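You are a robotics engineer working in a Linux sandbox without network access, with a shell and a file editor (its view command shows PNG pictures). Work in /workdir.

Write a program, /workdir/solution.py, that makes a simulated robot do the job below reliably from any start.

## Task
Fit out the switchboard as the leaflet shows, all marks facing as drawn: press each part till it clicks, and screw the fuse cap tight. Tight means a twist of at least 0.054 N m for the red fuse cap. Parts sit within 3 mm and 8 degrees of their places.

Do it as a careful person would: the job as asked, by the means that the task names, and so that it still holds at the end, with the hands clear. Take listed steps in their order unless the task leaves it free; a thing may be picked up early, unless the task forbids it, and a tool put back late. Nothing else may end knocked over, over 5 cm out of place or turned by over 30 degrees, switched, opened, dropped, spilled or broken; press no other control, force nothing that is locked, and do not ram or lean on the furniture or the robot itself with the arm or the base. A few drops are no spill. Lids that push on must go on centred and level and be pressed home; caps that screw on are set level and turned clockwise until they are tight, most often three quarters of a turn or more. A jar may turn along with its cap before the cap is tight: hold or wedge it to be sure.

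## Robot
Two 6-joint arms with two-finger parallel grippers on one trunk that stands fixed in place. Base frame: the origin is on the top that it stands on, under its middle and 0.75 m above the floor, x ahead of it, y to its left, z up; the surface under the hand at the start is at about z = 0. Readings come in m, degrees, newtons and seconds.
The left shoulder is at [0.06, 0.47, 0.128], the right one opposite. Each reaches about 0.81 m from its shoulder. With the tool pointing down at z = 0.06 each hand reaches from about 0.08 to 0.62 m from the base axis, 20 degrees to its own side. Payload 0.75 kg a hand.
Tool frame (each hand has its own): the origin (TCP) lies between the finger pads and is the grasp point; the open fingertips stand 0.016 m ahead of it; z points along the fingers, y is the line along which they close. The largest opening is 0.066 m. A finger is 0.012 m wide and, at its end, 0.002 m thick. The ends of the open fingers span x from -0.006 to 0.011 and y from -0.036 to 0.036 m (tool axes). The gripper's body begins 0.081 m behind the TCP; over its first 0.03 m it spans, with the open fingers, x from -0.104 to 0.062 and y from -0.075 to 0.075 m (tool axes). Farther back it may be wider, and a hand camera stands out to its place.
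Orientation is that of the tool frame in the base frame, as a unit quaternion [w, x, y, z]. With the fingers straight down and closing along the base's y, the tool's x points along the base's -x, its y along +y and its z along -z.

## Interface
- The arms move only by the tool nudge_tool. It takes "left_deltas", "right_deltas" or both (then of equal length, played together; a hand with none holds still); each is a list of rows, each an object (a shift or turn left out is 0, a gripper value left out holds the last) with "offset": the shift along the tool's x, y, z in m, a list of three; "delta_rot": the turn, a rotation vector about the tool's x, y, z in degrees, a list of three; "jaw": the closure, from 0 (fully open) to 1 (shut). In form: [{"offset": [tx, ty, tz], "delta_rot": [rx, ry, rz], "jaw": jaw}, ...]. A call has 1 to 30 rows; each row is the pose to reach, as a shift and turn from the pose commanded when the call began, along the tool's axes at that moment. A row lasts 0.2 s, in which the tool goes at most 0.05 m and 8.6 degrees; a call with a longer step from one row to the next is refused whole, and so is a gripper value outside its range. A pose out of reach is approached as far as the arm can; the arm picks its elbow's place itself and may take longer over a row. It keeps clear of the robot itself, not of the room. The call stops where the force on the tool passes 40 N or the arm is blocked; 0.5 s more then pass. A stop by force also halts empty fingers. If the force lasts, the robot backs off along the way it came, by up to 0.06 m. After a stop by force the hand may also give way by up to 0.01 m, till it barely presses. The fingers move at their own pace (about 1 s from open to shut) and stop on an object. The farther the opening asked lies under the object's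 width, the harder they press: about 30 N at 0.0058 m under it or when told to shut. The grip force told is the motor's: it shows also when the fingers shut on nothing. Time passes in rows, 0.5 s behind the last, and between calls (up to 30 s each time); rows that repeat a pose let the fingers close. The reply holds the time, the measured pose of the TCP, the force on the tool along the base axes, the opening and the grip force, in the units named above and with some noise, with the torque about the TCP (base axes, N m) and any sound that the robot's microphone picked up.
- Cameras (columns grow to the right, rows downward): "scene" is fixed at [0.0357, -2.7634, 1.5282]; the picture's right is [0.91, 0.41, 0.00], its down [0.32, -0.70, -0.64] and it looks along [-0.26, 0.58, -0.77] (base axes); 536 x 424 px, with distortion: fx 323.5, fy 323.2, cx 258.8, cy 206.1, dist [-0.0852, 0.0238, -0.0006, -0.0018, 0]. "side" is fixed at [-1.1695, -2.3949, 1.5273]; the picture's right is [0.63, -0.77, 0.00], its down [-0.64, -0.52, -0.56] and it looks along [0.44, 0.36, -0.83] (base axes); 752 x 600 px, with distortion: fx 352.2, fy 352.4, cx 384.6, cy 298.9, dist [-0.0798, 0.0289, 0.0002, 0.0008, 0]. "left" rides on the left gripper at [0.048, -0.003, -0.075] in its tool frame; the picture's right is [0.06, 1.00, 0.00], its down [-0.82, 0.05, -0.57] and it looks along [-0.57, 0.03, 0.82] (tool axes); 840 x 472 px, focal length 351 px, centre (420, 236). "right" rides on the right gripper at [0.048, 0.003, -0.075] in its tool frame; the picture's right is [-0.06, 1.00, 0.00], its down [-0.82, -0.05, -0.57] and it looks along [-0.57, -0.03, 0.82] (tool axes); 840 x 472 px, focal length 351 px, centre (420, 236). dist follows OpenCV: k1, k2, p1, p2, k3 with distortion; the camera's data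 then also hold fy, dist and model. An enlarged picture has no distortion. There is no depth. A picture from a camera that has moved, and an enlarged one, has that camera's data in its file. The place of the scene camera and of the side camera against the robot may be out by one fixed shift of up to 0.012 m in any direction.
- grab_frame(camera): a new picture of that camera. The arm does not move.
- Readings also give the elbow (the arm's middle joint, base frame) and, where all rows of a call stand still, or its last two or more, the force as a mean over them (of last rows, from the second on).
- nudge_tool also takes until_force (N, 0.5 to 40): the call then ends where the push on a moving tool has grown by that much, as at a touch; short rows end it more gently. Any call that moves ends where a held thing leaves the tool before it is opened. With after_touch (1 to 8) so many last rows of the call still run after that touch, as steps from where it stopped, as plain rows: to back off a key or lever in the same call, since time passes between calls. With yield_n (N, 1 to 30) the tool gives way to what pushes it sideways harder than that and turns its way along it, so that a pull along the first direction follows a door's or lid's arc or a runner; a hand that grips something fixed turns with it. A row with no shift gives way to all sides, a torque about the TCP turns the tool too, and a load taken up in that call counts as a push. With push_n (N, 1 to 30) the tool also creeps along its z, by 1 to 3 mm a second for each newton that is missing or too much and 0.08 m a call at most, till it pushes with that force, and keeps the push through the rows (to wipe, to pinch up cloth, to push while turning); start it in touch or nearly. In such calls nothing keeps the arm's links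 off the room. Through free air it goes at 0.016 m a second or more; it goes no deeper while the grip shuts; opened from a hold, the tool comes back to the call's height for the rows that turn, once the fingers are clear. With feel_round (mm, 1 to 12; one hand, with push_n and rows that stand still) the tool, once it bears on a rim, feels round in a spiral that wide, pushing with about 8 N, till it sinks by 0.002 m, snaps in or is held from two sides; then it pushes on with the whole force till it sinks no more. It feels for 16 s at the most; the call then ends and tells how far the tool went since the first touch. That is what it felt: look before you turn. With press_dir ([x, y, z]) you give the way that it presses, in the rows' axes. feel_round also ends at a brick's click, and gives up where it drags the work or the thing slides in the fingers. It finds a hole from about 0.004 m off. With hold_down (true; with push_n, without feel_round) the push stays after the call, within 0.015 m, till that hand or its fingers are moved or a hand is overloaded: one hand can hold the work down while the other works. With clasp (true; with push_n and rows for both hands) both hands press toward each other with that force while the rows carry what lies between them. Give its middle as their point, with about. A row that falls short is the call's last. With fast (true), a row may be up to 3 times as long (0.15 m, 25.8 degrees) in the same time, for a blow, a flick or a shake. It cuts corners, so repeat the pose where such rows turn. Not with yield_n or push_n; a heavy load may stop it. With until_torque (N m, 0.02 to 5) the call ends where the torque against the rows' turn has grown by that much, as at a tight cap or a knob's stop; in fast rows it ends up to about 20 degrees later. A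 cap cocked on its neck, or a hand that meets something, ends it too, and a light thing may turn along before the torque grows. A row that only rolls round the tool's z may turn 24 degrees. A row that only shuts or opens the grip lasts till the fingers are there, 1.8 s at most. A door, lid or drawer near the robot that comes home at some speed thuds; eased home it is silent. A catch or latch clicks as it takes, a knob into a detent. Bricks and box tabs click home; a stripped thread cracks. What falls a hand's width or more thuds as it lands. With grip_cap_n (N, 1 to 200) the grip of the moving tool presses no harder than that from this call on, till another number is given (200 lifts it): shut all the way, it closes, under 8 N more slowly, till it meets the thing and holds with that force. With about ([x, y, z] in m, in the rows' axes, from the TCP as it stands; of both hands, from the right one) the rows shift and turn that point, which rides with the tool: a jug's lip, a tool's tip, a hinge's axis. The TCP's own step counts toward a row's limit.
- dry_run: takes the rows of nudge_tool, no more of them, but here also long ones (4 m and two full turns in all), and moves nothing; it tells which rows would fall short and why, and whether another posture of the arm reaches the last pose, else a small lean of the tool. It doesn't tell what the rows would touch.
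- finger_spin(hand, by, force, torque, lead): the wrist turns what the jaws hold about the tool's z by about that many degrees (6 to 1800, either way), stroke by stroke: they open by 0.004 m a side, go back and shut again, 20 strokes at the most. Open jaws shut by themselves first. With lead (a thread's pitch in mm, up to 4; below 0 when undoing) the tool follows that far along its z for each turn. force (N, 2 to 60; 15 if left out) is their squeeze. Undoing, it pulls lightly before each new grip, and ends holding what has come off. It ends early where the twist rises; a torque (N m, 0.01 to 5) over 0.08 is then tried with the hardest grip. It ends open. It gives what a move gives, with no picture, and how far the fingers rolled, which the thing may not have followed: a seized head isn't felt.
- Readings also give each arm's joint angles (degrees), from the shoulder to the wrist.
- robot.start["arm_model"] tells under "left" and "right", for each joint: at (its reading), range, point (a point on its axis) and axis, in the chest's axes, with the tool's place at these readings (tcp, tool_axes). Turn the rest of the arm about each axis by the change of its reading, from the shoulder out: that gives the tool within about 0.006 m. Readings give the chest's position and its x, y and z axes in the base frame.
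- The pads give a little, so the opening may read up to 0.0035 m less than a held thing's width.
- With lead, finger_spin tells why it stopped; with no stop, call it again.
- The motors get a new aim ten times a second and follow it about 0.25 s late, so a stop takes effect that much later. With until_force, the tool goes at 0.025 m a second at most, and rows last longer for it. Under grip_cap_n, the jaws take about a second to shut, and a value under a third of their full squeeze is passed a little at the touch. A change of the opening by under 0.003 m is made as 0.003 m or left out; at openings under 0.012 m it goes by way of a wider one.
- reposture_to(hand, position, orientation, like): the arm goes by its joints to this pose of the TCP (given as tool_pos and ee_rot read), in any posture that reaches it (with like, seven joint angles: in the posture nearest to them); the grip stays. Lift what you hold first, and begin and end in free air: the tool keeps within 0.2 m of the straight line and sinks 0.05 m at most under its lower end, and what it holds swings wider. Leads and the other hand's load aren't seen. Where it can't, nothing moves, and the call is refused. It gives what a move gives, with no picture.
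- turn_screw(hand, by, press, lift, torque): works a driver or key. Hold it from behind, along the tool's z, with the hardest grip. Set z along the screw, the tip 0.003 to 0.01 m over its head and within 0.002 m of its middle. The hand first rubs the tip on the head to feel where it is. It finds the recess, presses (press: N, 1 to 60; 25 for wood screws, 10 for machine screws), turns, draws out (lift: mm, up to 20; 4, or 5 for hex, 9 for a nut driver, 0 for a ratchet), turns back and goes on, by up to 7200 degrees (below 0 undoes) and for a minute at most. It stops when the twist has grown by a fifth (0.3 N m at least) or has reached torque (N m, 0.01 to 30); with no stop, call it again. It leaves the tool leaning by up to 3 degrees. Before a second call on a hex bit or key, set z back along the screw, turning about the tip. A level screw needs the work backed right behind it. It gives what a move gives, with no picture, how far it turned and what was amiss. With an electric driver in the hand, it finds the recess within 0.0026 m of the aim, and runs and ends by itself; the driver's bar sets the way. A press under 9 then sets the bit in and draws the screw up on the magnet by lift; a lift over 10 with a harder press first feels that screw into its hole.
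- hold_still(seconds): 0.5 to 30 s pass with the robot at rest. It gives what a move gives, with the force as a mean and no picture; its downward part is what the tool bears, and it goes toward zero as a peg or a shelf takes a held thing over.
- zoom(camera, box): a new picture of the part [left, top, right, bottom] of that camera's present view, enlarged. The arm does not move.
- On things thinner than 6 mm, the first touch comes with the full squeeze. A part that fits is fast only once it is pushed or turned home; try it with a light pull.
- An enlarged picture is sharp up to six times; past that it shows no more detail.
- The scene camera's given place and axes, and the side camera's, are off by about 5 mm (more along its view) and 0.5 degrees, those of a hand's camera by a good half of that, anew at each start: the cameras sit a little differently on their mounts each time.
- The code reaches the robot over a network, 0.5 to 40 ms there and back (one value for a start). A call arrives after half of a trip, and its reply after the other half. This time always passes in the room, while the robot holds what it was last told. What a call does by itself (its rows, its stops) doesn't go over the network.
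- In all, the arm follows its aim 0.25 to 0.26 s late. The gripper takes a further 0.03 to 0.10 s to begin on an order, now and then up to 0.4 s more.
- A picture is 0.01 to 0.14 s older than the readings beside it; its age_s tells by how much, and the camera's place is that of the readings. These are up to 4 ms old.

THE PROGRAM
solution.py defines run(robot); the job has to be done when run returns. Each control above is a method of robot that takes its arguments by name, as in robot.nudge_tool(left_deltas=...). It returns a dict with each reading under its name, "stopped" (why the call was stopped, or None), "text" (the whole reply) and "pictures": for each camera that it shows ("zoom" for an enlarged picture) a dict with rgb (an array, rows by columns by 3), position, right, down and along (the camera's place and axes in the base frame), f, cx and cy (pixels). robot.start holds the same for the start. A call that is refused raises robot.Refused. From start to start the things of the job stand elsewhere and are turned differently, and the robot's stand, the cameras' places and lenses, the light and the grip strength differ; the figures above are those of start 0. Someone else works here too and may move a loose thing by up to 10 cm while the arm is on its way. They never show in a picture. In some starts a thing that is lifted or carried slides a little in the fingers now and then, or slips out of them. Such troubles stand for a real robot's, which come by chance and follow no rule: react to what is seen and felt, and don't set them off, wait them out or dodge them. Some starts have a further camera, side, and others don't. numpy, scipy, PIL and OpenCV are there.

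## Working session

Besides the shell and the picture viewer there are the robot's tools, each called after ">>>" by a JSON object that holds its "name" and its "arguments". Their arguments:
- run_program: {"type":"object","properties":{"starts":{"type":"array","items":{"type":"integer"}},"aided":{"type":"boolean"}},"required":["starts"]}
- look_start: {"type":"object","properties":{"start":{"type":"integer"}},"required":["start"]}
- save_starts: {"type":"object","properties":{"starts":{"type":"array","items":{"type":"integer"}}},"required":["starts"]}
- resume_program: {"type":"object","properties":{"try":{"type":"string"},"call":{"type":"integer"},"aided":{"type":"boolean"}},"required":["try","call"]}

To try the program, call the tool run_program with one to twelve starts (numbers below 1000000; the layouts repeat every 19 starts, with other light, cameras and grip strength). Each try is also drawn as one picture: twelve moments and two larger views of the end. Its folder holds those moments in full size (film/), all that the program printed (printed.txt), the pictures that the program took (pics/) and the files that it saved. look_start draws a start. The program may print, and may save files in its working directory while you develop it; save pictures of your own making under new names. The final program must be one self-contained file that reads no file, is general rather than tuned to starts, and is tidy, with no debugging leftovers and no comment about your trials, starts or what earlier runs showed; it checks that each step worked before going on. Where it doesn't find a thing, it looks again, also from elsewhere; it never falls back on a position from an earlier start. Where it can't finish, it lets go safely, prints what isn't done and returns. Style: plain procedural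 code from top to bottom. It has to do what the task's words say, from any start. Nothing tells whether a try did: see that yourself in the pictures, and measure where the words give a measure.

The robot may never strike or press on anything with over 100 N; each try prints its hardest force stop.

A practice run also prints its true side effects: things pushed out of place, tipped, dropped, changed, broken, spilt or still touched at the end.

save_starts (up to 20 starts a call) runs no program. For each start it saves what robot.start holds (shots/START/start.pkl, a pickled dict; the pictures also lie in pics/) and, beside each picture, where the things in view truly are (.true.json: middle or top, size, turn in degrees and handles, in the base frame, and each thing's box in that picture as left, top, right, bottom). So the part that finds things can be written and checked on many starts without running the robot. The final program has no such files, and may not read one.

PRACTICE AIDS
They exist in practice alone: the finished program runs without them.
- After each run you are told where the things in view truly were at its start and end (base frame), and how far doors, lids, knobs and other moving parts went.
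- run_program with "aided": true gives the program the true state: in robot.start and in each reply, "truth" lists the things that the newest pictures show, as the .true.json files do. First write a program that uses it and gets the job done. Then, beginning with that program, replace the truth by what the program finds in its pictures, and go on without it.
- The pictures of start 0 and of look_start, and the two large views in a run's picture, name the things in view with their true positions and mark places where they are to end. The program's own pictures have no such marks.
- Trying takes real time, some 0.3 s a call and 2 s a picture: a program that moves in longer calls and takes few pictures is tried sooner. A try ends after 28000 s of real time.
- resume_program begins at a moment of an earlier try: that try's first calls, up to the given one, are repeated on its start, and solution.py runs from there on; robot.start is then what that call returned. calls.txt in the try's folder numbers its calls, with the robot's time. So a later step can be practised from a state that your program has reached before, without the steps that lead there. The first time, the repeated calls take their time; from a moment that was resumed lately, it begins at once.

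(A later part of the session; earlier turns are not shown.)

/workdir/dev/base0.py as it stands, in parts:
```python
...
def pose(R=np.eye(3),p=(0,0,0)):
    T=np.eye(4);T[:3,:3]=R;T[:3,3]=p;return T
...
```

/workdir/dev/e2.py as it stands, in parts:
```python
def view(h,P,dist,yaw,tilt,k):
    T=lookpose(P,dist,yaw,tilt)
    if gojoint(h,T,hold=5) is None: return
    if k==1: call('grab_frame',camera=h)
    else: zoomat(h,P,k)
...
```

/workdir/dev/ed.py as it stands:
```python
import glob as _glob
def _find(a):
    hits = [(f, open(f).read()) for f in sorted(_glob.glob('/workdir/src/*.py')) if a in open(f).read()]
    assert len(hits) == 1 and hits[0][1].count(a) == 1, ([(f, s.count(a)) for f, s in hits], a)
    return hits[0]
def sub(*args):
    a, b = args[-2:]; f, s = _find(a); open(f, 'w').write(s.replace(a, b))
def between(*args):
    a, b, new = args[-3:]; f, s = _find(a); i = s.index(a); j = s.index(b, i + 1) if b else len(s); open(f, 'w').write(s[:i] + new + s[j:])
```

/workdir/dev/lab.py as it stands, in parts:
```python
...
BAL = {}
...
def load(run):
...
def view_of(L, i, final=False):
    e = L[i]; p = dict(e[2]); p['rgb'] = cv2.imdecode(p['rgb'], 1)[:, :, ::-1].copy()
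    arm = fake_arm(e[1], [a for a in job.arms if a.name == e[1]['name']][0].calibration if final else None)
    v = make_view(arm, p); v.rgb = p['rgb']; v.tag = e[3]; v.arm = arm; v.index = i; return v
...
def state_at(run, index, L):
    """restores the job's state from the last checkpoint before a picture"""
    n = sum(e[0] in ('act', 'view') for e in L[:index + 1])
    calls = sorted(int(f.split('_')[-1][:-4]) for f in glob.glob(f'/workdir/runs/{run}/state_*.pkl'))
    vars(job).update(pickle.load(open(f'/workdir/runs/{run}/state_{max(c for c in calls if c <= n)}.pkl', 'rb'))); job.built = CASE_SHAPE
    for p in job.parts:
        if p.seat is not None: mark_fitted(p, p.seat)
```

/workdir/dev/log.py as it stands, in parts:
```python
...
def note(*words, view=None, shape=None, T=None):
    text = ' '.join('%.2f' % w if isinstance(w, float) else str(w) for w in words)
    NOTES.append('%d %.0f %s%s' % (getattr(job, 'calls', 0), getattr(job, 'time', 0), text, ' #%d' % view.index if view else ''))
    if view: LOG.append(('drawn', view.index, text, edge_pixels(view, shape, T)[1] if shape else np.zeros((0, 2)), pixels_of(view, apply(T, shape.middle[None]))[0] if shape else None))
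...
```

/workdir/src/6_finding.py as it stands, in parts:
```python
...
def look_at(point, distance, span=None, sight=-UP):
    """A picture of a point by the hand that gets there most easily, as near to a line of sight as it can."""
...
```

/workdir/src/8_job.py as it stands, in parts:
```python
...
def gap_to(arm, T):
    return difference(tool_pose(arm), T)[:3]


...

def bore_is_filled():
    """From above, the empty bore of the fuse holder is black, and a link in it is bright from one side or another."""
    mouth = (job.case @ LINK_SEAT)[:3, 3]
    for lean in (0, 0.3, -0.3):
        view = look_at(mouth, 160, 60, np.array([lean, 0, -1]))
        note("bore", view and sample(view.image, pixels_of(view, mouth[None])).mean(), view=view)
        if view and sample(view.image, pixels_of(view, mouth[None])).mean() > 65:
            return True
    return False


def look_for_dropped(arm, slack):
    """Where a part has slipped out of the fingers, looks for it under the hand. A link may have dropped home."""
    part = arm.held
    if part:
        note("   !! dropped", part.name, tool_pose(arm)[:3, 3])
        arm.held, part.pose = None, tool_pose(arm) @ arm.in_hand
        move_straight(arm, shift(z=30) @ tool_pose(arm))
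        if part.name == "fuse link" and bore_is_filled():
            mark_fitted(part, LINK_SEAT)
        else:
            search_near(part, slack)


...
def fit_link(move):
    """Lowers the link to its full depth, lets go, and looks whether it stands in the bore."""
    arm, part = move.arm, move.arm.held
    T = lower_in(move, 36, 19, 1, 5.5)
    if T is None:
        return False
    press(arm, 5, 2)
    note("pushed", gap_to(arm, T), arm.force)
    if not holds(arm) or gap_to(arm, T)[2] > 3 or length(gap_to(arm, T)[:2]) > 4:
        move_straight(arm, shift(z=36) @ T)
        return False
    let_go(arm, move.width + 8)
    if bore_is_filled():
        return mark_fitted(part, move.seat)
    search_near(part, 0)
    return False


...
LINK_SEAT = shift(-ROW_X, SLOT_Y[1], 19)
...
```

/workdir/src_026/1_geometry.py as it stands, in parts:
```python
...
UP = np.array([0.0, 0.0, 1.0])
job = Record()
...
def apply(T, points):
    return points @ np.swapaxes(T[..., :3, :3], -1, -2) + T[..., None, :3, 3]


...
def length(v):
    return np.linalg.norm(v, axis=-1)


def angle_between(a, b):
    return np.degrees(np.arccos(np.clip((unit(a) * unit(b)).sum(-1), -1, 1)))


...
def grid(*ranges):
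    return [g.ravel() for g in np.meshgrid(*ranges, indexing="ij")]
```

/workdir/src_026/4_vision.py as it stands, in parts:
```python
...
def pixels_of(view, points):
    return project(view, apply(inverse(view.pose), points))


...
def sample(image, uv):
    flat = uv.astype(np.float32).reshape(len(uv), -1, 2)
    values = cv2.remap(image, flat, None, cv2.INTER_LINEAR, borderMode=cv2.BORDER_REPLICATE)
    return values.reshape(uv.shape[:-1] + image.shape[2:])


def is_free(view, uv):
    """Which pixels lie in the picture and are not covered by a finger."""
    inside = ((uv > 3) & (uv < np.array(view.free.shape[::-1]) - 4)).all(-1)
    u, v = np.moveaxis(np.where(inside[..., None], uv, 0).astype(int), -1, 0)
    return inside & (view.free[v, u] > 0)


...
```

```bash
cd /workdir && cat src/7* dev/log.py; ls runs runs/029*
```

```text
# ---------------------------------------------------------------- choosing grasps

def fan(contact, closing, leans, width, cost=0.0):
    """Grasps that close along the y axis of a frame and lean about it; lean 0 comes from its top."""
    return [(shift(*contact) @ closing @ rot(Y, lean) @ DOWN @ inverse(GRIP_POINT), width, cost, abs(lean))
            for lean in leans]


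def make_grip(fans, turns, rests):
    """The grasps of a family, the turns that leave its outline the same, and the ways to set it down."""
    poses, widths, costs, leans = map(np.array, zip(*sum(fans, [])))
    return Record(poses=poses, widths=widths, costs=costs, leans=leans, turns=np.array(turns), rests=np.array(rests))


ENDS, SIDES, FACES = rot(Z, 90), np.eye(4), rot(X, 90)
ALL_ROUND = range(-180, 180, 6)
FROM_BELOW = [lean for lean in ALL_ROUND if abs(lean) >= 114]
GRIPS = {
    "narrow": make_grip([fan((0, 0, 6.5), ENDS, ALL_ROUND, 45), fan((0, 0, -11.5), ENDS, FROM_BELOW, 36, 1),
                         fan((0, 0, 6.5), SIDES, range(-36, 37, 12), NARROW, 4),
                         fan((12, 0, 6), SIDES, range(42, 139, 12), NARROW, 4),
                         fan((-12, 0, 6), SIDES, range(-138, -41, 12), NARROW, 4),
                         fan((0, 0, -9), SIDES, range(-180, -140, 12), 19, 4),
                         fan((0, 0, -2), FACES, range(-180, 180, 15), 33, 8)],
                        rot(Z, [0, 180]), rot(X, [0, 84, -84, 180])),
    "wide": make_grip([fan((0, 0, 6.5), ENDS, ALL_ROUND, 45), fan((0, 0, -11.5), ENDS, FROM_BELOW, 39, 1)],
                      rot(Z, [0, 90, 180, 270]), rot(X, [0, 84, -84])),
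    "knob": make_grip([fan((0, 0, 8), SIDES, ALL_ROUND, 28), fan((9, 0, 8), FACES, range(60, 121, 15), 16, 8)],
                      ANY_TURN, rot(Y, [0, 90, -90])),
    "cap": make_grip([fan((0, 0, 13), SIDES, ALL_ROUND, 20), fan((0, 0, 12), FACES, range(60, 121, 15), 24, 6)],
                     ANY_TURN, rot(Y, [0, 90, -90])),
    "link": make_grip([fan((0, 0, 10), SIDES, range(-24, 13, 6), 6), fan((-3, 0, 10), SIDES, range(-66, -29, 6), 6),
                       fan((-1, 0, 10), SIDES, range(-96, -71, 6), 6)],
                      [*ANY_TURN, *ANY_TURN @ rot(X, 180)], rot(Y, [90, -90])),
    "cover": make_grip([fan((0, 0, 8.5), ENDS, range(-12, 13, 6), 32)], rot(Z, [0, 180]), [np.eye(4)])}
STANDOFF, PLAY = 45.0, 14.0


def strain(arm, T):
    """What it costs to work at tool poses: their slant and an awkward posture; infinite out of reach."""
    q, behind, above = (joints_for(arm, P) for P in (T, T @ shift(z=-STANDOFF), shift(z=STANDOFF + 8) @ T))
    slant = angle_between(T[..., :3, 2], -UP)
    cost = (slant / 30) ** 2 + (np.maximum(slant - 48, 0) / 5) ** 2 + (np.maximum(52 - q[..., 2], 0) / 8) ** 2 \
        + (np.maximum(q[..., 2] - 131, 0) / 3) ** 2 + (np.maximum(35 - q[..., 4], 0) / 10) ** 2 \
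        + (q[..., 3] / 90) ** 2 + (q[..., 5] / 170) ** 4
    return np.where(in_range(q) & in_range(behind) & in_range(above) & (slant < 64), cost, np.inf)


def crowding(room):
    return np.where(room > -3, np.maximum(3.0 - room, 0) ** 3 / 2, np.inf)


def working_cost(arm, T, widths, things, plays=(PLAY, PLAY / 2)):
    """The strain at tool poses and the cost of coming close to things there; also how wide to open."""
    cost = strain(arm, T)
    widths = np.broadcast_to(widths, cost.shape)
    opening = widths.astype(float)
    for width in np.unique(widths[np.isfinite(cost)]):
        chosen = np.isfinite(cost) & (widths == width)
        q = joints_for(arm, T[chosen][:, None] @ shift(z=[0, -15, -STANDOFF]))
        costs = [crowding(clearance(arm, q, width + play, things, 4).min(-1)) + 5 * i for i, play in enumerate(plays)]
        cost[chosen] += np.min(costs, 0)
        opening[chosen] += np.array(plays)[np.argmin(costs, 0)]
    return cost, opening


def rest_poses(part):
    """Poses in which a part can be set down on free, level ground within easy reach."""
    shape, rests = KINDS[part.name].shape, GRIPS[family_of(part)].rests
    spots = np.c_[np.transpose(grid(np.arange(-230, 121, 15.0), np.arange(-400, 401, 15.0))), np.zeros(24 * 54)]
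    spots[:, 2] = ground_at(spots)
    level = np.ptp(ground_at(spots[:, None] + 30 * rot(Z, np.arange(0, 360, 45))[:, :3, 0]), axis=1) == 0
    things = [b for b in obstacles(but=part) if b is not TABLE and b is not BOARD]
    room = distance_to(things, spots[:, None] + 15 * UP, far=75)
    chosen = []
    for side in (-1, -1, 0, 0, 1, 1):
        ideal = job.arms[0].base[:3, 3] + [185 + 45 * abs(side), 210 * side, 0]
        cost = length(spots - ideal) + 4 * (75 - room) + 1e4 * (~level | (room < 40) | (spots[:, 2] > BOARD_TOP))
        chosen.append(spots[(cost + sum(1e3 * (length(spots - c) < 50) for c in chosen)).argmin()])
    lying = [shift(z=-apply(T, shape.corners)[:, 2].min()) @ T for T in rests @ shift(*-shape.middle)]
    return np.array([shift(*spot) @ rot(Z, yaw) @ T for spot in chosen for yaw in range(0, 360, 20) for T in lying])


def shunning(T):
    """What it costs to repeat a grasp that has failed."""
    return sum(15.0 * ((length(T[..., :3, 3] - failed[:3, 3]) < 15) & (T[..., :3, 2] @ failed[:3, 2] > 0.97)
                       & (abs(T[..., :3, 1] @ failed[:3, 1]) > 0.9)) for failed in job.failures)


def plan_move(part, goal):
    """The grasp to take a part with, and its next pose: the goal, or a rest from which a better grasp is had."""
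    grip, things = GRIPS[family_of(part)], obstacles(but=part)
    grasps, rests, marked = grip.turns[:, None] @ grip.poses, rest_poses(part), KINDS[part.name].marked
    upright = (grip.leans <= (54 if part.name == "fuse link" else 12)) & (grip.costs == 0)
    picking, opening = np.stack([working_cost(arm, part.pose @ grasps, grip.widths, things) for arm in job.arms], 1)
    picking += grip.costs + shunning(part.pose @ grasps)
    fitting = np.full(picking.shape, np.inf)
    seated = goal @ grasps[:, upright]
    fitting[..., upright] = (grip.leans[upright] / 8) ** 2 + 2 * np.array([
        np.maximum(working_cost(arm, seated, grip.widths[upright], things, [4])[0], strain(arm, shift(z=28) @ seated))
        for arm in job.arms])
    at_rest = rests[:, None] @ grip.poses
    resting = np.array([strain(arm, at_rest) for arm in job.arms]) + ground_cost(at_rest, rests, grip) + grip.costs
    finish, checked = fitting.min(1), set()
    direct = np.broadcast_to(fitting if marked else finish[:, None], fitting.shape)
    while True:
        holding = finish
        for step in range(3):
            onward = (resting + holding[:, None]).min((0, 2)) + 12
            holding = np.minimum(finish, (resting + onward[:, None]).min(1))
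        relaying = resting + onward[:, None]
        total = picking + np.minimum(direct, relaying.min(1)[:, None])
        a, t, g = np.unravel_index(total.argmin(), total.shape)
        if not np.isfinite(total[a, t, g]):
            return None
        move = Record(arm=job.arms[a], grasp=grasps[t, g], width=grip.widths[g], opening=opening[a, t, g],
                      origin=part.pose, final=direct[a, t, g] <= relaying[a, :, g].min())
        if move.final:
            move.target = goal if marked else goal @ grip.turns[fitting[a, :, g].argmin()] @ inverse(grip.turns[t])
            return move
        move.target, stops = rests[relaying[a, :, g].argmin()] @ inverse(grip.turns[t]), []
        while not stops or len(stops) < 8 and holding[a, g] < finish[a, g]:
            p = relaying[a, :, g].argmin()
            stops.append((a, p))
            a, g = np.unravel_index((resting[:, p] + holding).argmin(), holding.shape)
            stops.append((a, p))
        if checked.issuperset(stops):
            return move
        for a, p in set(stops) - checked:
            resting[a, p] = working_cost(job.arms[a], at_rest[p], grip.widths, things)[0] + grip.costs
        checked.update(stops)


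def ground_cost(T, rests, grip):
    """What it costs to come close to the ground with each grasp at each rest."""
    count = len(grip.rests)
    hands = np.array([hand_points(min(width + PLAY, OPEN)) for width in grip.widths])
    height = (apply(T[:count], hands[..., :3])[..., 2] - hands[..., 3]).min(-1) - ground_at(rests[:1, :3, 3])
    return np.tile(crowding(height), (len(rests) // count, 1))


import pickle, time, re, traceback, resource
np.set_printoptions(precision=1, suppress=True, linewidth=200)
LOG, NOTES = [], []
_make_view, _run = make_view, run
def snap(arm): return dict(name=arm.name, q=arm.q.copy(), width=arm.width, cal=arm.calibration.copy(), nominal=arm.nominal_mount)
def log_reply(control, kw, r):
    job.time = r['time_s']; job.last = r; job.calls = getattr(job, 'calls', 0) + 1
    LOG.append(('act', control, kw, {k: v for k, v in r.items() if k not in ('pictures', 'text')}))
    extra = [l for l in r['text'].split('\n') if not re.match(r'(left|right)[_ ]|time_s|chest|head pan|stops so far|heard: snap$', l)]
    if r['stopped'] or extra: note('   !!', control, str(r['stopped'])[:110], str([l for l in extra if not l.startswith(('stop', 'the call'))])[:140])
def make_view(arm, picture):
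    v = _make_view(arm, picture); v.index = len(LOG); job.calls = getattr(job, 'calls', 0) + 1
    LOG.append(('view', snap(arm), {k: (cv2.imencode('.jpg', x[:, :, ::-1], [1, 93])[1] if k == 'rgb' else x) for k, x in picture.items()}, getattr(job, 'tag', None), getattr(job, 'time', 0)))
    return v
def note(*words, view=None, shape=None, T=None):
    text = ' '.join('%.2f' % w if isinstance(w, float) else str(w) for w in words)
    NOTES.append('%d %.0f %s%s' % (getattr(job, 'calls', 0), getattr(job, 'time', 0), text, ' #%d' % view.index if view else ''))
    if view: LOG.append(('drawn', view.index, text, edge_pixels(view, shape, T)[1] if shape else np.zeros((0, 2)), pixels_of(view, apply(T, shape.middle[None]))[0] if shape else None))
def note_seen(word, point, view, part):
    if not view: return note(word, 'no view', point)
    if not part: return note(word, 'nothing', point, view=view)
    note(word, part.name, middle_of(part), 't%.0f' % angle_between(part.pose[:3, 2], UP), 'd%.1f' % length((middle_of(part) - point)[:2]), part.share, 'e%.0f' % getattr(part, 'evidence', 0), sorted(round(d) for d in part.doubts.values())[1:2], view=view, shape=KINDS[part.name].shape, T=part.pose)
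def save_log():
    pickle.dump(LOG, open('log.pkl', 'wb')); open('notes.txt', 'w').write('\n'.join(NOTES) + '\n')
def checkpoint(label=''):
    note('checkpoint', label, 'rss %d' % (resource.getrusage(0).ru_maxrss // 1024)); open('notes.txt', 'w').write('\n'.join(NOTES) + '\n')
    pickle.dump({k: v for k, v in vars(job).items() if k not in ('robot', 'last')}, open('state_%d.pkl' % job.calls, 'wb'))
def restore(robot, path):
    vars(job).update(pickle.load(open(path, 'rb'))); job.robot = robot; job.last = robot.start
def run(robot):
    try: _run(robot)
    except Exception: note('   !! CRASH', traceback.format_exc()); raise
    finally: save_log()
def final_check():
    """dev only: pictures of the finished work"""
    built = [p for p in job.parts if p.seat is not None]
    job.supports = job.supports + [box((-80, 80), (-118, 118), (0, 100))]
    for y in (-60, 60):
        v = look_at(np.array([0, y, 70.0]), 190, 170)
        note("final", view=v)
    for arm in job.arms: travel(arm, HOME, OPEN)
def run(robot):
    try: _run(robot); final_check()
    except Exception: note('   !! CRASH', traceback.format_exc()); raise
    finally: save_log()
runs:
002_start0
003_start0
004_start0
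005_start0
007_start0
007_start1
007_start2
008_start0
009_start0
010_start0
010_start17
010_start2
010_start8
011_start19
011_start22
011_start23
011_start27
011_start28
011_start29
011_start31
011_start32
011_start33
011_start35
011_start36
012_start0
012_start1
013_start0
014_start0
014_start3
015_start0
015_start3
016_start3
017_start3
018_start3
019_start3
020_start38
020_start42
020_start45
020_start49
021_start3
021_start42
021_start45
021_start49
022_start100
022_start101
022_start102
022_start103
022_start104
022_start105
022_start106
022_start107
022_start108
022_start109
022_start110
022_start111
023_start112
023_start113
023_start114
023_start115
023_start116
023_start117
023_start118
023_start119
024_start120
024_start121
024_start122
024_start123
024_start124
024_start125
024_start126
024_start127
024_start128
024_start129
024_start130
024_start131
025_start120
026_start132
026_start133
026_start134
026_start135
026_start136
026_start137
026_start138
026_start139
026_start140
026_start141
026_start142
026_start143
027_start120
028_start120
029_start120

runs/029_start120:
calls.txt
film
film.png
log.pkl
notes.txt
pics
printed.txt
solution.py
state_1177.pkl
state_1261.pkl
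state_2477.pkl
state_2528.pkl
state_2604.pkl
state_2623.pkl
state_2643.pkl
state_702.pkl
state_723.pkl
state_755.pkl
state_777.pkl
state_914.pkl
state_945.pkl
```

```bash
cd /workdir && grep -n "bore" runs/029_start120/notes.txt; awk '$1>=1261 && $1<=2480' runs/029_start120/notes.txt | cut -c1-170 | head -150
```

```text
24:749 1441 bore 183.64754 #53
31:759 1456 bore 38.269367 #64
32:761 1458 bore 1.9791833 #67
33:763 1461 bore 11.81757 #70
98:907 1725 bore 124.88766 #239
105:918 1747 bore 57.803432 #251
106:920 1749 bore 66.348404 #254
209:1170 2185 bore 150.65404 #548
216:1181 2206 bore 46.270016 #560
217:1183 2208 bore 7.741902 #563
218:1185 2210 bore 5.088221 #566
1261 2306 on case nothing [-60. -96.  72.] #677
1261 2306 checkpoint ==== fuse link rss 180
1261 2306    !! searching bench for fuse link
1297 2372 on case nothing [-30.  64.  72.] #714
1299 2374 on case nothing [-60.  64.  72.] #717
1301 2376 on case nothing [-30.  32.  72.] #720
1303 2378 on case nothing [-60.  32.  72.] #723
1305 2381 on case nothing [-30.  96.  72.] #726
1307 2383 on case nothing [ 0. 64. 72.] #729
1309 2386 on case nothing [-60.  96.  72.] #732
1311 2388 on case nothing [ 0. 32. 72.] #735
1313 2391 on case nothing [ 0. 96. 72.] #738
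1315 2393 on case nothing [-30.   0.  72.] #741
1317 2396 on case nothing [-60.   0.  72.] #744
1319 2398 on case nothing [ 0.  0. 72.] #747
1321 2400 on case nothing [30. 64. 72.] #750
1323 2402 on case nothing [30. 32. 72.] #753
1325 2405 on case nothing [30. 96. 72.] #756
1327 2408 on case nothing [-30. -32.  72.] #759
1329 2410 on case nothing [30.  0. 72.] #762
1331 2412 on case nothing [-60. -32.  72.] #765
1333 2415 on case nothing [  0. -32.  72.] #768
1335 2417 on case nothing [60. 64. 72.] #771
1337 2419 on case nothing [60. 32. 72.] #774
1339 2422 on case nothing [60. 96. 72.] #777
1341 2425 on case nothing [ 30. -32.  72.] #780
1343 2427 on case fuse link [ 57.2 -10.4  78.4] t83 d10.8 0.53 e27 [] #783
1343 2427 plan fuse link right 6 20.00 True
1346 2436 review fuse link [ 59.1 -15.   72. ] t90 d5.0 0.48 e21 [] #787
1346 2436 plan fuse link left 6 20.00 True
1349 2446 review nothing [ 59.1 -15.   72. ] #791
1351 2451 review nothing [ 59.1 -15.   72. ] #794
1351 2451 search near [ 59.1 -15.   72. ]
1359 2464 on case nothing [60.  0. 72.] #803
1361 2466 on case nothing [ 60. -32.  72.] #806
1363 2469 on case nothing [30.  0. 72.] #809
1365 2471 on case nothing [ 30. -32.  72.] #812
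1367 2474 on case nothing [60. 32. 72.] #815
1369 2476 on case nothing [ 60. -64.  72.] #818
1371 2480 on case nothing [30. 32. 72.] #821
1373 2482 on case nothing [ 30. -64.  72.] #824
1375 2485 on case nothing [ 0.  0. 72.] #827
1377 2487 on case nothing [  0. -32.  72.] #830
1379 2489 on case nothing [ 0. 32. 72.] #833
1381 2492 on case nothing [  0. -64.  72.] #836
1383 2494 on case nothing [60. 64. 72.] #839
1385 2498 on case nothing [ 60. -96.  72.] #842
1387 2500 on case nothing [30. 64. 72.] #845
1389 2503 on case nothing [ 30. -96.  72.] #848
1391 2506 on case nothing [-30.   0.  72.] #851
1393 2508 on case nothing [-30. -32.  72.] #854
1395 2511 on case nothing [ 0. 64. 72.] #857
1397 2514 on case nothing [  0. -96.  72.] #860
1399 2517 on case nothing [-30.  32.  72.] #863
1401 2519 on case nothing [-30. -64.  72.] #866
1403 2522 on case nothing [60. 96. 72.] #869
1405 2524 on case nothing [30. 96. 72.] #872
1407 2526 on case nothing [-30.  64.  72.] #875
1409 2528 on case nothing [-60.   0.  72.] #878
1411 2531 on case nothing [-60. -32.  72.] #881
1413 2533 on case nothing [-30. -96.  72.] #884
1415 2536 on case nothing [ 0. 96. 72.] #887
1417 2539 on case nothing [-60.  32.  72.] #890
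1419 2542 on case nothing [-60. -64.  72.] #893
1421 2544 on case nothing [-30.  96.  72.] #896
1423 2547 on case nothing [-60.  64.  72.] #899
1425 2550 on case nothing [-60. -96.  72.] #902
1427 2553 on case nothing [-60.  96.  72.] #905
1427 2553    !! searching bench for fuse link
1463 2615 clue nothing [-44. 140.  20.] #942
1465 2619 on case nothing [-30.  64.  72.] #945
1467 2621 on case nothing [-60.  64.  72.] #948
1469 2624 on case nothing [-30.  32.  72.] #951
1471 2626 on case nothing [-60.  32.  72.] #954
1473 2628 on case fuse link [-23.7  80.8  74.4] t77 d16.4 0.45 e18 [] #957
1473 2628 plan fuse link left 6 20.00 True
1475 2632 review nothing [-23.7  80.8  74.4] #960
1477 2634 review fuse link [-32.6  68.7  63.4] t82 d15.0 0.50 e21 [] #963
1477 2634 plan fuse link NONE
1477 2634 search near [-32.6  68.7  63.4]
1485 2650 clue nothing [-56. 134.  20.] #972
1487 2654 on case fuse link [-23.9  77.9  73.6] t80 d15.2 0.46 e23 [] #975
1487 2654 plan fuse link left 6 20.00 True
1489 2658 review nothing [-23.9  77.9  73.6] #978
1491 2662 review nothing [-23.9  77.9  73.6] #981
1491 2662 search near [-23.9  77.9  73.6]
1499 2674 on case nothing [-30.  64.  72.] #990
1501 2677 on case nothing [-30.  96.  72.] #993
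1503 2679 on case nothing [ 0. 64. 72.] #996
1505 2681 on case nothing [ 0. 96. 72.] #999
1507 2684 on case nothing [-60.  64.  72.] #1002
1509 2686 on case nothing [-60.  96.  72.] #1005
1511 2689 on case nothing [-30.  32.  72.] #1008
1513 2691 on case nothing [ 0. 32. 72.] #1011
1515 2694 on case nothing [30. 64. 72.] #1014
1517 2696 on case nothing [30. 96. 72.] #1017
1519 2698 on case nothing [-60.  32.  72.] #1020
1521 2701 on case nothing [30. 32. 72.] #1023
1523 2704 on case nothing [-30.   0.  72.] #1026
1525 2706 on case nothing [ 0.  0. 72.] #1029
1527 2708 on case nothing [60. 64. 72.] #1032
1529 2710 on case nothing [60. 96. 72.] #1035
1531 2713 on case nothing [-60.   0.  72.] #1038
1533 2716 on case nothing [30.  0. 72.] #1041
1535 2718 on case nothing [60. 32. 72.] #1044
1537 2720 on case nothing [-30. -32.  72.] #1047
1539 2722 on case nothing [  0. -32.  72.] #1050
1541 2725 on case nothing [60.  0. 72.] #1053
1543 2727 on case nothing [-60. -32.  72.] #1056
1545 2730 on case nothing [ 30. -32.  72.] #1059
1547 2732 on case nothing [ 60. -32.  72.] #1062
1549 2735 on case nothing [-30. -64.  72.] #1065
1551 2737 on case nothing [  0. -64.  72.] #1068
1553 2739 on case nothing [-60. -64.  72.] #1071
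1555 2742 on case nothing [ 30. -64.  72.] #1074
1557 2745 on case nothing [ 60. -64.  72.] #1077
1559 2748 on case nothing [-30. -96.  72.] #1080
1561 2750 on case nothing [  0. -96.  72.] #1083
1563 2753 on case nothing [-60. -96.  72.] #1086
1565 2756 on case nothing [ 30. -96.  72.] #1089
1567 2758 on case nothing [ 60. -96.  72.] #1092
1567 2758    !! searching bench for fuse link
1603 2826 clue nothing [-100.   32.   20.] #1129
1605 2830 on case nothing [-30.  64.  72.] #1132
1607 2832 on case nothing [-60.  64.  72.] #1135
1609 2835 on case nothing [-30.  32.  72.] #1138
1611 2837 on case nothing [-60.  32.  72.] #1141
1613 2840 on case nothing [-30.  96.  72.] #1144
1615 2842 on case nothing [ 0. 64. 72.] #1147
1617 2845 on case nothing [-60.  96.  72.] #1150
1619 2848 on case nothing [ 0. 32. 72.] #1153
1621 2850 on case nothing [ 0. 96. 72.] #1156
1623 2853 on case nothing [-30.   0.  72.] #1159
1625 2855 on case nothing [-60.   0.  72.] #1162
1627 2858 on case nothing [ 0.  0. 72.] #1165
1629 2860 on case nothing [30. 64. 72.] #1168
1631 2862 on case nothing [30. 32. 72.] #1171
1633 2864 on case nothing [30. 96. 72.] #1174
1635 2867 on case nothing [-30. -32.  72.] #1177
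1637 2870 on case nothing [30.  0. 72.] #1180
1639 2872 on case nothing [-60. -32.  72.] #1183
1641 2874 on case nothing [  0. -32.  72.] #1186
1643 2877 on case nothing [60. 64. 72.] #1189
1645 2879 on case nothing [60. 32. 72.] #1192
1647 2882 on case nothing [60. 96. 72.] #1195
1649 2885 on case nothing [ 30. -32.  72.] #1198
1651 2887 on case nothing [60.  0. 72.] #1201
1653 2890 on case nothing [-30. -64.  72.] #1204
1655 2892 on case nothing [-60. -64.  72.] #1207
1657 2894 on case nothing [  0. -64.  72.] #1210
```

```bash
cd /workdir && cat dev/show.py; python3 dev/show.py 029_start120 53 64 67 70 239 251 254 548 560 563 566 raw
```

```text
# usage: show.py run index... | show.py run pattern  -> v/a.jpg
import sys, pickle, glob, re, cv2, numpy as np
L = pickle.load(open(glob.glob(f'/workdir/runs/{sys.argv[1]}*/log.pkl')[0], 'rb'))
args = sys.argv[2:]; full = 'full' in args; args = [a for a in args if a != 'full']; raw = 'raw' in args; args = [a for a in args if a != 'raw']
D = {e[1]: e for e in L if e[0] == 'drawn'}
idx = [int(a) for a in args] if args[0].isdigit() else [i for i, e in D.items() if re.search(args[0], e[2])][int(args[1]) if len(args) > 1 else 0:][:int(args[2]) if len(args) > 2 else 24]
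ims = []
for i in idx:
    im = cv2.imdecode(L[i][2]['rgb'], 1); e = D.get(i)
    if e and not raw:
        for x, y in e[3]:
            if abs(x) < 5000 and abs(y) < 5000: cv2.circle(im, (int(x * 16), int(y * 16)), 16, (0, 255, 0), -1, cv2.LINE_AA, 4)
    h, w = im.shape[:2]
    if not full:
        c = int(np.clip(e[4][0] if e and e[4] is not None else w / 2, h / 2, w - h / 2)); im = im[:, c - h // 2:c - h // 2 + h]; s = 260 if len(idx) > 8 else 380; im = cv2.resize(im, (s, s), interpolation=cv2.INTER_AREA)
    else: im = cv2.resize(im, (630, 354) if len(idx) < 5 else (480, 270), interpolation=cv2.INTER_AREA)
    im = np.ascontiguousarray(im[::-1, ::-1])
    for col, t in (((0, 0, 0), 3), ((0, 255, 255), 1)): cv2.putText(im, f'{i} ' + (e[2][:34] if e else ''), (3, 13), 0, 0.42, col, t)
    ims.append(im)
cols = min(len(ims), (2 if len(idx) < 5 else 3) if full else (6 if len(idx) > 8 else 4))
while len(ims) % cols: ims.append(ims[0] * 0)
cv2.imwrite('/workdir/v/a.jpg', np.vstack([np.hstack(ims[i:i + cols]) for i in range(0, len(ims), cols)]), [1, 88])
```

View /workdir/v/a.jpg

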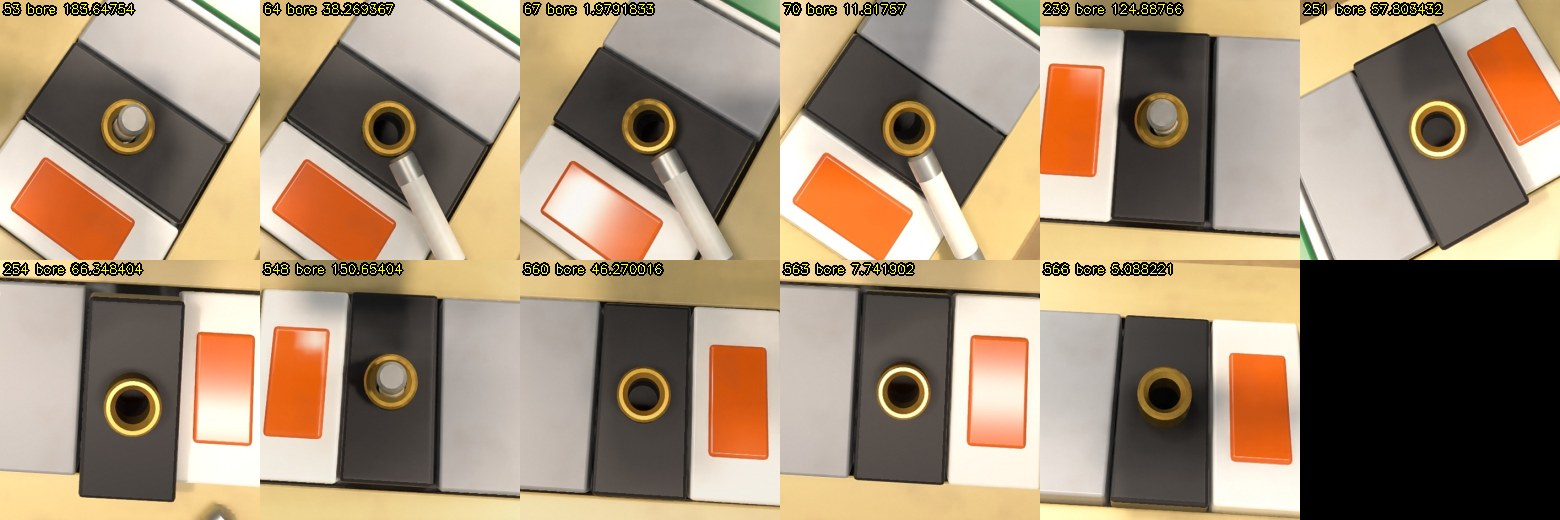

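```bash
cd /workdir && cat dev/lab.py; cat dev/d1.py | head -40
```

```text
import os, glob, pickle, time, sys
for f in sorted(glob.glob('/workdir/src/[1-8]*.py')): exec(compile(open(f).read(), f, 'exec'))
np.set_printoptions(precision=2, suppress=True, linewidth=200)
note = note_seen = checkpoint = log_reply = lambda *a, **k: None
job.failures, job.case, job.searches, job.built, job.steps = [], CASE, 0, CASE_SHAPE, list(STEPS)
BAL = {}
def fake_arm(s, cal=None):
    arm = Record(name=s['name'], side=1 if s['name'] == 'left' else -1, q=s['q'], width=s['width'], nominal_mount=s['nominal'], held=None, command=None, balance=BAL.get(s['name'], np.ones(3)), sights=[], focal=351.4, centre=np.array([419.5, 235.5]), size=np.array([840, 472]))
    arm.shoulder = np.array([60, 470 * arm.side, 128.0]); set_calibration(arm, s['cal'] if cal is None else cal); return arm
def load(run):
    L = pickle.load(open(glob.glob(f'/workdir/runs/{run}/log.pkl')[0], 'rb'))
    cal = {e[1]['name']: e[1] for e in L if e[0] == 'view'}
    job.arms = [fake_arm(cal[n]) for n in ('left', 'right') if n in cal]; job.parts = []; job.supports = []
    BAL.clear(); bal = {}
    for a in job.arms:
        G = []
        for i in [i for i, e in enumerate(L[:120]) if e[0] == 'view' and e[1]['name'] == a.name][:9]:
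            v = view_of(L, i, True); uv = pixels_of(v, apply(CASE, CASE_STRIP)); G += list(sample(v.image, uv)[is_free(v, uv)])
        g = CASE_GREY / np.median(G, 0); bal[a.name] = g / g.mean()
    if not os.environ.get('NOBAL'): BAL.update(bal)
    return L
def view_of(L, i, final=False):
    e = L[i]; p = dict(e[2]); p['rgb'] = cv2.imdecode(p['rgb'], 1)[:, :, ::-1].copy()
    arm = fake_arm(e[1], [a for a in job.arms if a.name == e[1]['name']][0].calibration if final else None)
    v = make_view(arm, p); v.rgb = p['rgb']; v.tag = e[3]; v.arm = arm; v.index = i; return v
def views(L, pick=lambda tag: True):
    return [view_of(L, i) for i, e in enumerate(L) if e[0] == 'view' and pick(e[3])]
def bgr(v): return v.rgb[:, :, ::-1].copy()
def draw(v, shape, T, img=None, col=(0, 255, 0), r=12):
    img = bgr(v) if img is None else img
    for x, y in edge_pixels(v, shape, T)[1]:
        if abs(x) < 5000 and abs(y) < 5000: cv2.circle(img, (int(x * 16), int(y * 16)), r, col, -1, cv2.LINE_AA, 4)
    return img
def crop(v, img, point, span, size=256):
    u = pixels_of(v, point[None])[0]; d = apply(inverse(v.pose), point[None])[0, 2]; k = size / (span * v.focal / d)
    return cv2.warpAffine(img, np.array([[-k, 0, size / 2 + k * u[0]], [0, -k, size / 2 + k * u[1]]]), (size, size), flags=cv2.INTER_CUBIC)
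def label(img, s):
    img = np.ascontiguousarray(img)
    for k, line in enumerate(str(s).split('\n')): cv2.putText(img, line, (3, 13 + 14 * k), 0, 0.45, (0, 0, 0), 3); cv2.putText(img, line, (3, 13 + 14 * k), 0, 0.45, (0, 255, 255), 1)
    return img
def mosaic(ims, cols, scale=1.0, out='/workdir/v/a.jpg'):
    ims = [cv2.resize(i, None, fx=scale, fy=scale, interpolation=cv2.INTER_AREA) for i in ims]
    while len(ims) % cols: ims.append(ims[0] * 0)
    cv2.imwrite(out, np.vstack([np.hstack(ims[i:i + cols]) for i in range(0, len(ims), cols)]), [1, 90])
def ortho(v, z, x=(-330, 300), y=(-650, 520), res=1.0):
    gx, gy = np.meshgrid(np.arange(x[1], x[0], -res), np.arange(y[1], y[0], -res), indexing='ij')
    P = np.stack([gx, gy, gx * 0 + z], -1); uv = pixels_of(v, P)
    return sample(v.image, uv), is_free(v, uv), unit(v.pose[:3, 3] - P)[..., 2]
DATA = ['011_start%d' % s for s in (19, 22, 23, 27, 28, 29, 31, 32, 33, 35, 36)]
NAME={'white switch':'white switch','red switch':'red switch','orange pilot lamp':'lamp','green bell push':'bell push','grey blank':'blank','blue charging port':'charging port','black fuse holder':'fuse holder','three-pin outlet':'outlet','fan regulator':'regulator','blue regulator knob':'knob','red fuse cap':'fuse cap','ceramic fuse link':'fuse link','gold cover frame':'cover'}
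def state_at(run, index, L):
    """restores the job's state from the last checkpoint before a picture"""
    n = sum(e[0] in ('act', 'view') for e in L[:index + 1])
    calls = sorted(int(f.split('_')[-1][:-4]) for f in glob.glob(f'/workdir/runs/{run}/state_*.pkl'))
    vars(job).update(pickle.load(open(f'/workdir/runs/{run}/state_{max(c for c in calls if c <= n)}.pkl', 'rb'))); job.built = CASE_SHAPE
    for p in job.parts:
        if p.seat is not None: mark_fitted(p, p.seat)
exec(open('/workdir/dev/lab.py').read())
from multiprocessing import Pool
def one(s):
    run=f'023_start{s}'; L=load(run); D={e[1]:e for e in L if e[0]=='drawn'}
    lines=open(f'/workdir/runs/{run}/notes.txt').read().split('\n'); ims=[]; n=99; out=[]
    for l in lines:
        if 'INJECT drop' in l:
            name=' '.join(l.split('[')[0].split()[6:]); n=0; drop=np.array([float(x) for x in l.split('[')[1].split(']')[0].split()])
        if 'on case' in l and '#' in l and n<N:
            i=int(l.split('#')[1]); state_at(run,i,L); v=view_of(L,i)
            pts=np.transpose(grid(np.arange(-64.0, 65, 32), np.arange(-96.0, 97, 32), [CASE_TOP + 16]))
            pt=pts[length(pixels_of(v,pts)-np.array([420,236])).argmin()]; n+=1
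            known=Record(name=name,pose=shift(*drop[:2],58),flat=False,rivals=[],doubts={n:100*(n!=name) for n in KINDS})
            t=time.time(); p=recognise(v,pt,18,known)
            txt=f'{s} {i} {name}\n'+(f'{p.name} z{p.pose[2,3]:.0f} t{angle_between(p.pose[:3,2],UP):.0f}\ns{p.share:.2f} e{p.evidence:.0f}' if p else 'None')+f' {time.time()-t:.0f}s'
            ims.append(label(crop(v,draw(v,KINDS[p.name].shape,p.pose,r=20) if p else bgr(v),pt,105,190),txt))
    return ims
N=int(sys.argv[1])
with Pool(2) as P: mosaic(sum(P.map(one,range(113,120)),[]),8)
```

```bash
cd /workdir && cat > dev/b1.py <<'EOF'
exec(open('/workdir/dev/lab.py').read())
run='029_start120'; L=load(run)
for i in (53,64,67,70,239,251,254,548,560,563,566):
    state_at(run,i,L); v=view_of(L,i)
    mouth=(job.case@LINK_SEAT)[:3,3]
    pts=mouth+np.transpose(grid([-1.5,0,1.5],[-1.5,0,1.5],[0]))
    c=sample(v.image,pixels_of(v,pts))
    print(i, np.median(c.min(-1)).round(), np.sort(c.min(-1)).round(), angle_between(v.pose[:3,3]-mouth,UP).round())
EOF
python3 dev/b1.py
# normal runs: pictures taken while the cap is held show the link in the bore
grep -n "case \[" runs/026_start13[2-9]/notes.txt runs/026_start14*/notes.txt | awk -F: '{print $1}' | uniq -c | head -3; grep -A22 "==== fuse link" runs/026_start132/notes.txt | cut -c1-150
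```

```text
     18 runs/026_start132/notes.txt
     18 runs/026_start133/notes.txt
     19 runs/026_start134/notes.txt
745 1473 checkpoint ==== fuse link rss 315
745 1473 plan fuse link left 6 20.00 True
747 1477 review fuse link [-70.2 175.6  28. ] t0 d0.3 0.58 e76 [] #860
747 1477 plan fuse link left 6 20.00 True
750 1483 at grasp [-0.6 -0.3 -1.3] [-1.4  0.4 -0.9]
751 1484 gripped 5.00 32.80
754 1488 in hand [-0.5  0.  -0.  -0.5 -0.3  0.2] 0.76 0.91 #868
755 1488 case [ 0.7 -0.2  0.1 -0.  -0.1  0. ] 0.45 #870
763 1498 hover [ 0.6  0.6 -0.5] [-0.4  0.2 -0.3] [-52.4   8.8 100.9   0.1  69.9  -5.5]
764 1501 down [ 0.4 -0.1 -0.2] [ 1.3 -3.5  0. ]
765 1503 pushed [ 0.7 -1.4 -2.8] [-0.3  0.8  3.5]
768 1507 checkpoint ==== fuse cap rss 315
768 1507 plan fuse cap left 20 34.00 False
770 1511 review fuse cap [-144.1  257.     9.7] t90 d0.4 0.55 e122 [] #886
770 1511 plan fuse cap left 20 34.00 False
772 1522 review fuse cap [-144.5  255.8   13.8] t121 d1.2 0.51 e81 [] #889
772 1522 plan fuse cap left 20 27.00 False
774 1530 review fuse cap [-143.3  256.8    9.9] t90 d1.5 0.57 e114 [] #892
774 1530 plan fuse cap left 20 34.00 False
776 1537 review fuse cap [-144.7  257.2   14.1] t119 d1.4 0.62 e92 [] #895
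776 1537 plan fuse cap left 20 27.00 False
778 1544 review fuse cap [-143.4  256.8    9.9] t90 d1.4 0.66 e129 [] #898
778 1544 plan fuse cap left 20 34.00 False
numpy/_core/fromnumeric.py:3860: RuntimeWarning: Mean of empty slice.
  return _methods._mean(a, axis=axis, dtype=dtype,
numpy/_core/_methods.py:144: RuntimeWarning: invalid value encountered in scalar divide
  ret = ret.dtype.type(ret / rcount)
Traceback (most recent call last):
  File "/workdir/dev/b1.py", line 4, in <module>
    state_at(run,i,L); v=view_of(L,i)
    ~~~~~~~~^^^^^^^^^
  File "<string>", line 55, in state_at
ValueError: max() iterable argument is empty
```

```bash
cd /workdir && cat > dev/b1.py <<'EOF'
exec(open('/workdir/dev/lab.py').read())
def measure(v):
    mouth=(job.case@LINK_SEAT)[:3,3]
    pts=mouth+np.transpose(grid([-1.5,0,1.5],[-1.5,0,1.5],[0]))
    uv=pixels_of(v,pts)
    c=sample(v.image,uv)
    return np.median(c.min(-1)).round(), np.sort(c.min(-1)).round()[[0,-1]], c.mean().round(), angle_between(v.pose[:3,3]-mouth,UP).round(), length(v.pose[:3,3]-mouth).round(), is_free(v,uv).all()
run='029_start120'; L=pickle.load(open(f'/workdir/runs/{run}/log.pkl','rb'))
vars(job).update(pickle.load(open(f'/workdir/runs/{run}/state_755.pkl','rb')))
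for a in job.arms: BAL[a.name]=a.balance
for i in (53,64,67,70,239,251,254,548,560,563,566):
    print(i, *measure(view_of(L,i)))
ims=[]
for s in range(132,144):
    run=f'026_start{s}'; L=load(run); lines=open(f'/workdir/runs/{run}/notes.txt').read().split('\n'); step=None
    for l in lines:
        if '====' in l: step=l.split('==== ')[1].split(' rss')[0]
        if step in('fuse link','fuse cap','cover') and ' case [' in l:
            i=int(l.split('#')[1]); state_at(run,i,L); v=view_of(L,i); print(s,step,*measure(v))
EOF
python3 dev/b1.py 2>&1 | tail -60
```

```text
53 167.0 [ 62. 184.] 150.0 7.0 161.0 True
64 15.0 [ 1. 43.] 22.0 7.0 161.0 True
67 6.0 [ 0. 12.] 7.0 10.0 160.0 True
70 11.0 [ 3. 37.] 18.0 11.0 162.0 True
239 135.0 [ 49. 149.] 131.0 5.0 161.0 True
251 48.0 [26. 56.] 66.0 7.0 159.0 True
254 28.0 [  1. 174.] 58.0 10.0 160.0 True
548 161.0 [105. 165.] 156.0 6.0 161.0 True
560 43.0 [ 7. 49.] 36.0 5.0 159.0 True
563 8.0 [ 1. 14.] 16.0 11.0 160.0 True
566 5.0 [ 2. 10.] 7.0 19.0 158.0 True
132 cover 142.0 [141. 145.] 146.0 19.0 114.0 False
132 fuse link 2.0 [1. 4.] 7.0 19.0 143.0 True
132 fuse cap 82.0 [ 49. 100.] 89.0 18.0 143.0 True
133 cover 118.0 [115. 121.] 124.0 21.0 111.0 False
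133 fuse link 4.0 [2. 6.] 16.0 18.0 139.0 True
133 fuse cap 71.0 [52. 93.] 81.0 18.0 141.0 True
134 cover 115.0 [111. 118.] 119.0 19.0 112.0 False
134 fuse link 3.0 [1. 6.] 8.0 19.0 142.0 True
134 fuse cap 68.0 [59. 82.] 88.0 15.0 144.0 True
135 cover 79.0 [78. 81.] 83.0 25.0 115.0 False
135 fuse link 5.0 [2. 7.] 19.0 20.0 144.0 True
135 fuse cap 63.0 [46. 93.] 74.0 21.0 135.0 True
136 cover 17.0 [14. 34.] 25.0 46.0 153.0 False
136 fuse link 2.0 [1. 6.] 12.0 19.0 151.0 True
136 fuse cap 48.0 [34. 68.] 59.0 19.0 144.0 True
137 cover 20.0 [ 9. 23.] 18.0 18.0 115.0 False
137 fuse link 2.0 [0. 7.] 6.0 20.0 146.0 True
137 fuse cap 79.0 [ 63. 107.] 90.0 20.0 147.0 True
138 cover 130.0 [128. 133.] 135.0 21.0 111.0 False
138 fuse link 3.0 [2. 5.] 18.0 18.0 145.0 True
138 fuse cap 66.0 [49. 77.] 81.0 14.0 140.0 True
139 cover 84.0 [82. 89.] 86.0 25.0 122.0 False
139 fuse link 1.0 [0. 2.] 3.0 18.0 139.0 True
139 fuse link 2.0 [0. 5.] 9.0 20.0 146.0 True
139 fuse cap 49.0 [37. 61.] 59.0 18.0 142.0 True
140 cover 97.0 [96. 99.] 103.0 20.0 109.0 False
140 fuse link 4.0 [1. 6.] 12.0 18.0 138.0 True
140 fuse cap 65.0 [47. 86.] 76.0 19.0 139.0 True
141 cover 138.0 [134. 140.] 145.0 20.0 114.0 False
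141 fuse link 2.0 [0. 4.] 22.0 19.0 148.0 True
141 fuse cap 81.0 [60. 91.] 90.0 18.0 142.0 True
142 cover 115.0 [111. 116.] 119.0 20.0 112.0 False
142 fuse link 3.0 [0. 4.] 6.0 18.0 141.0 True
142 fuse cap 52.0 [27. 74.] 61.0 19.0 141.0 True
143 cover 56.0 [38. 60.] 52.0 19.0 113.0 False
143 fuse link 2.0 [1. 5.] 6.0 20.0 141.0 True
143 fuse cap 69.0 [48. 83.] 79.0 20.0 144.0 True
```

```bash
cd /workdir && python3 - <<'EOF'
exec(open('dev/ed.py').read())
between('def bore_is_filled():','def look_for_dropped(','''def bore_is_filled():
    """Looks into the fuse holder from three sides: its empty bore is dark, and a link in it is bright."""
    mouth = job.case @ LINK_SEAT
    spot = apply(mouth, np.transpose(grid([-1.5, 0, 1.5], [-1.5, 0, 1.5], [0])))
    views = [look_at(mouth[:3, 3], 160, 60, np.array([lean, 0, -1])) for lean in (0, 0.3, -0.3)]
    levels = [np.median(sample(view.image, pixels_of(view, spot)).min(-1)) for view in views if view]
    note("bore", np.array(levels), view=views[0])
    return sum(levels) > 42 * len(levels)


''')
sub('gap_to(arm, T)[2] > 3 or length(gap_to(arm, T)[:2]) > 4','gap_to(arm, T)[2] > 5 or length(gap_to(arm, T)[:2]) > 4')
EOF
grep -n -A12 "^def bore_is_filled" src/8*; python3 dev/show.py 029_start120 729 735 741 747 768 780 756 753 raw
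```

```text
135:def bore_is_filled():
136-    """Looks into the fuse holder from three sides: its empty bore is dark, and a link in it is bright."""
137-    mouth = job.case @ LINK_SEAT
138-    spot = apply(mouth, np.transpose(grid([-1.5, 0, 1.5], [-1.5, 0, 1.5], [0])))
139-    views = [look_at(mouth[:3, 3], 160, 60, np.array([lean, 0, -1])) for lean in (0, 0.3, -0.3)]
140-    levels = [np.median(sample(view.image, pixels_of(view, spot)).min(-1)) for view in views if view]
141-    note("bore", np.array(levels), view=views[0])
142-    return sum(levels) > 42 * len(levels)
143-
144-
145-def look_for_dropped(arm, slack):
146-    """Where a part has slipped out of the fingers, looks for it under the hand. A link may have dropped home."""
147-    part = arm.held
```

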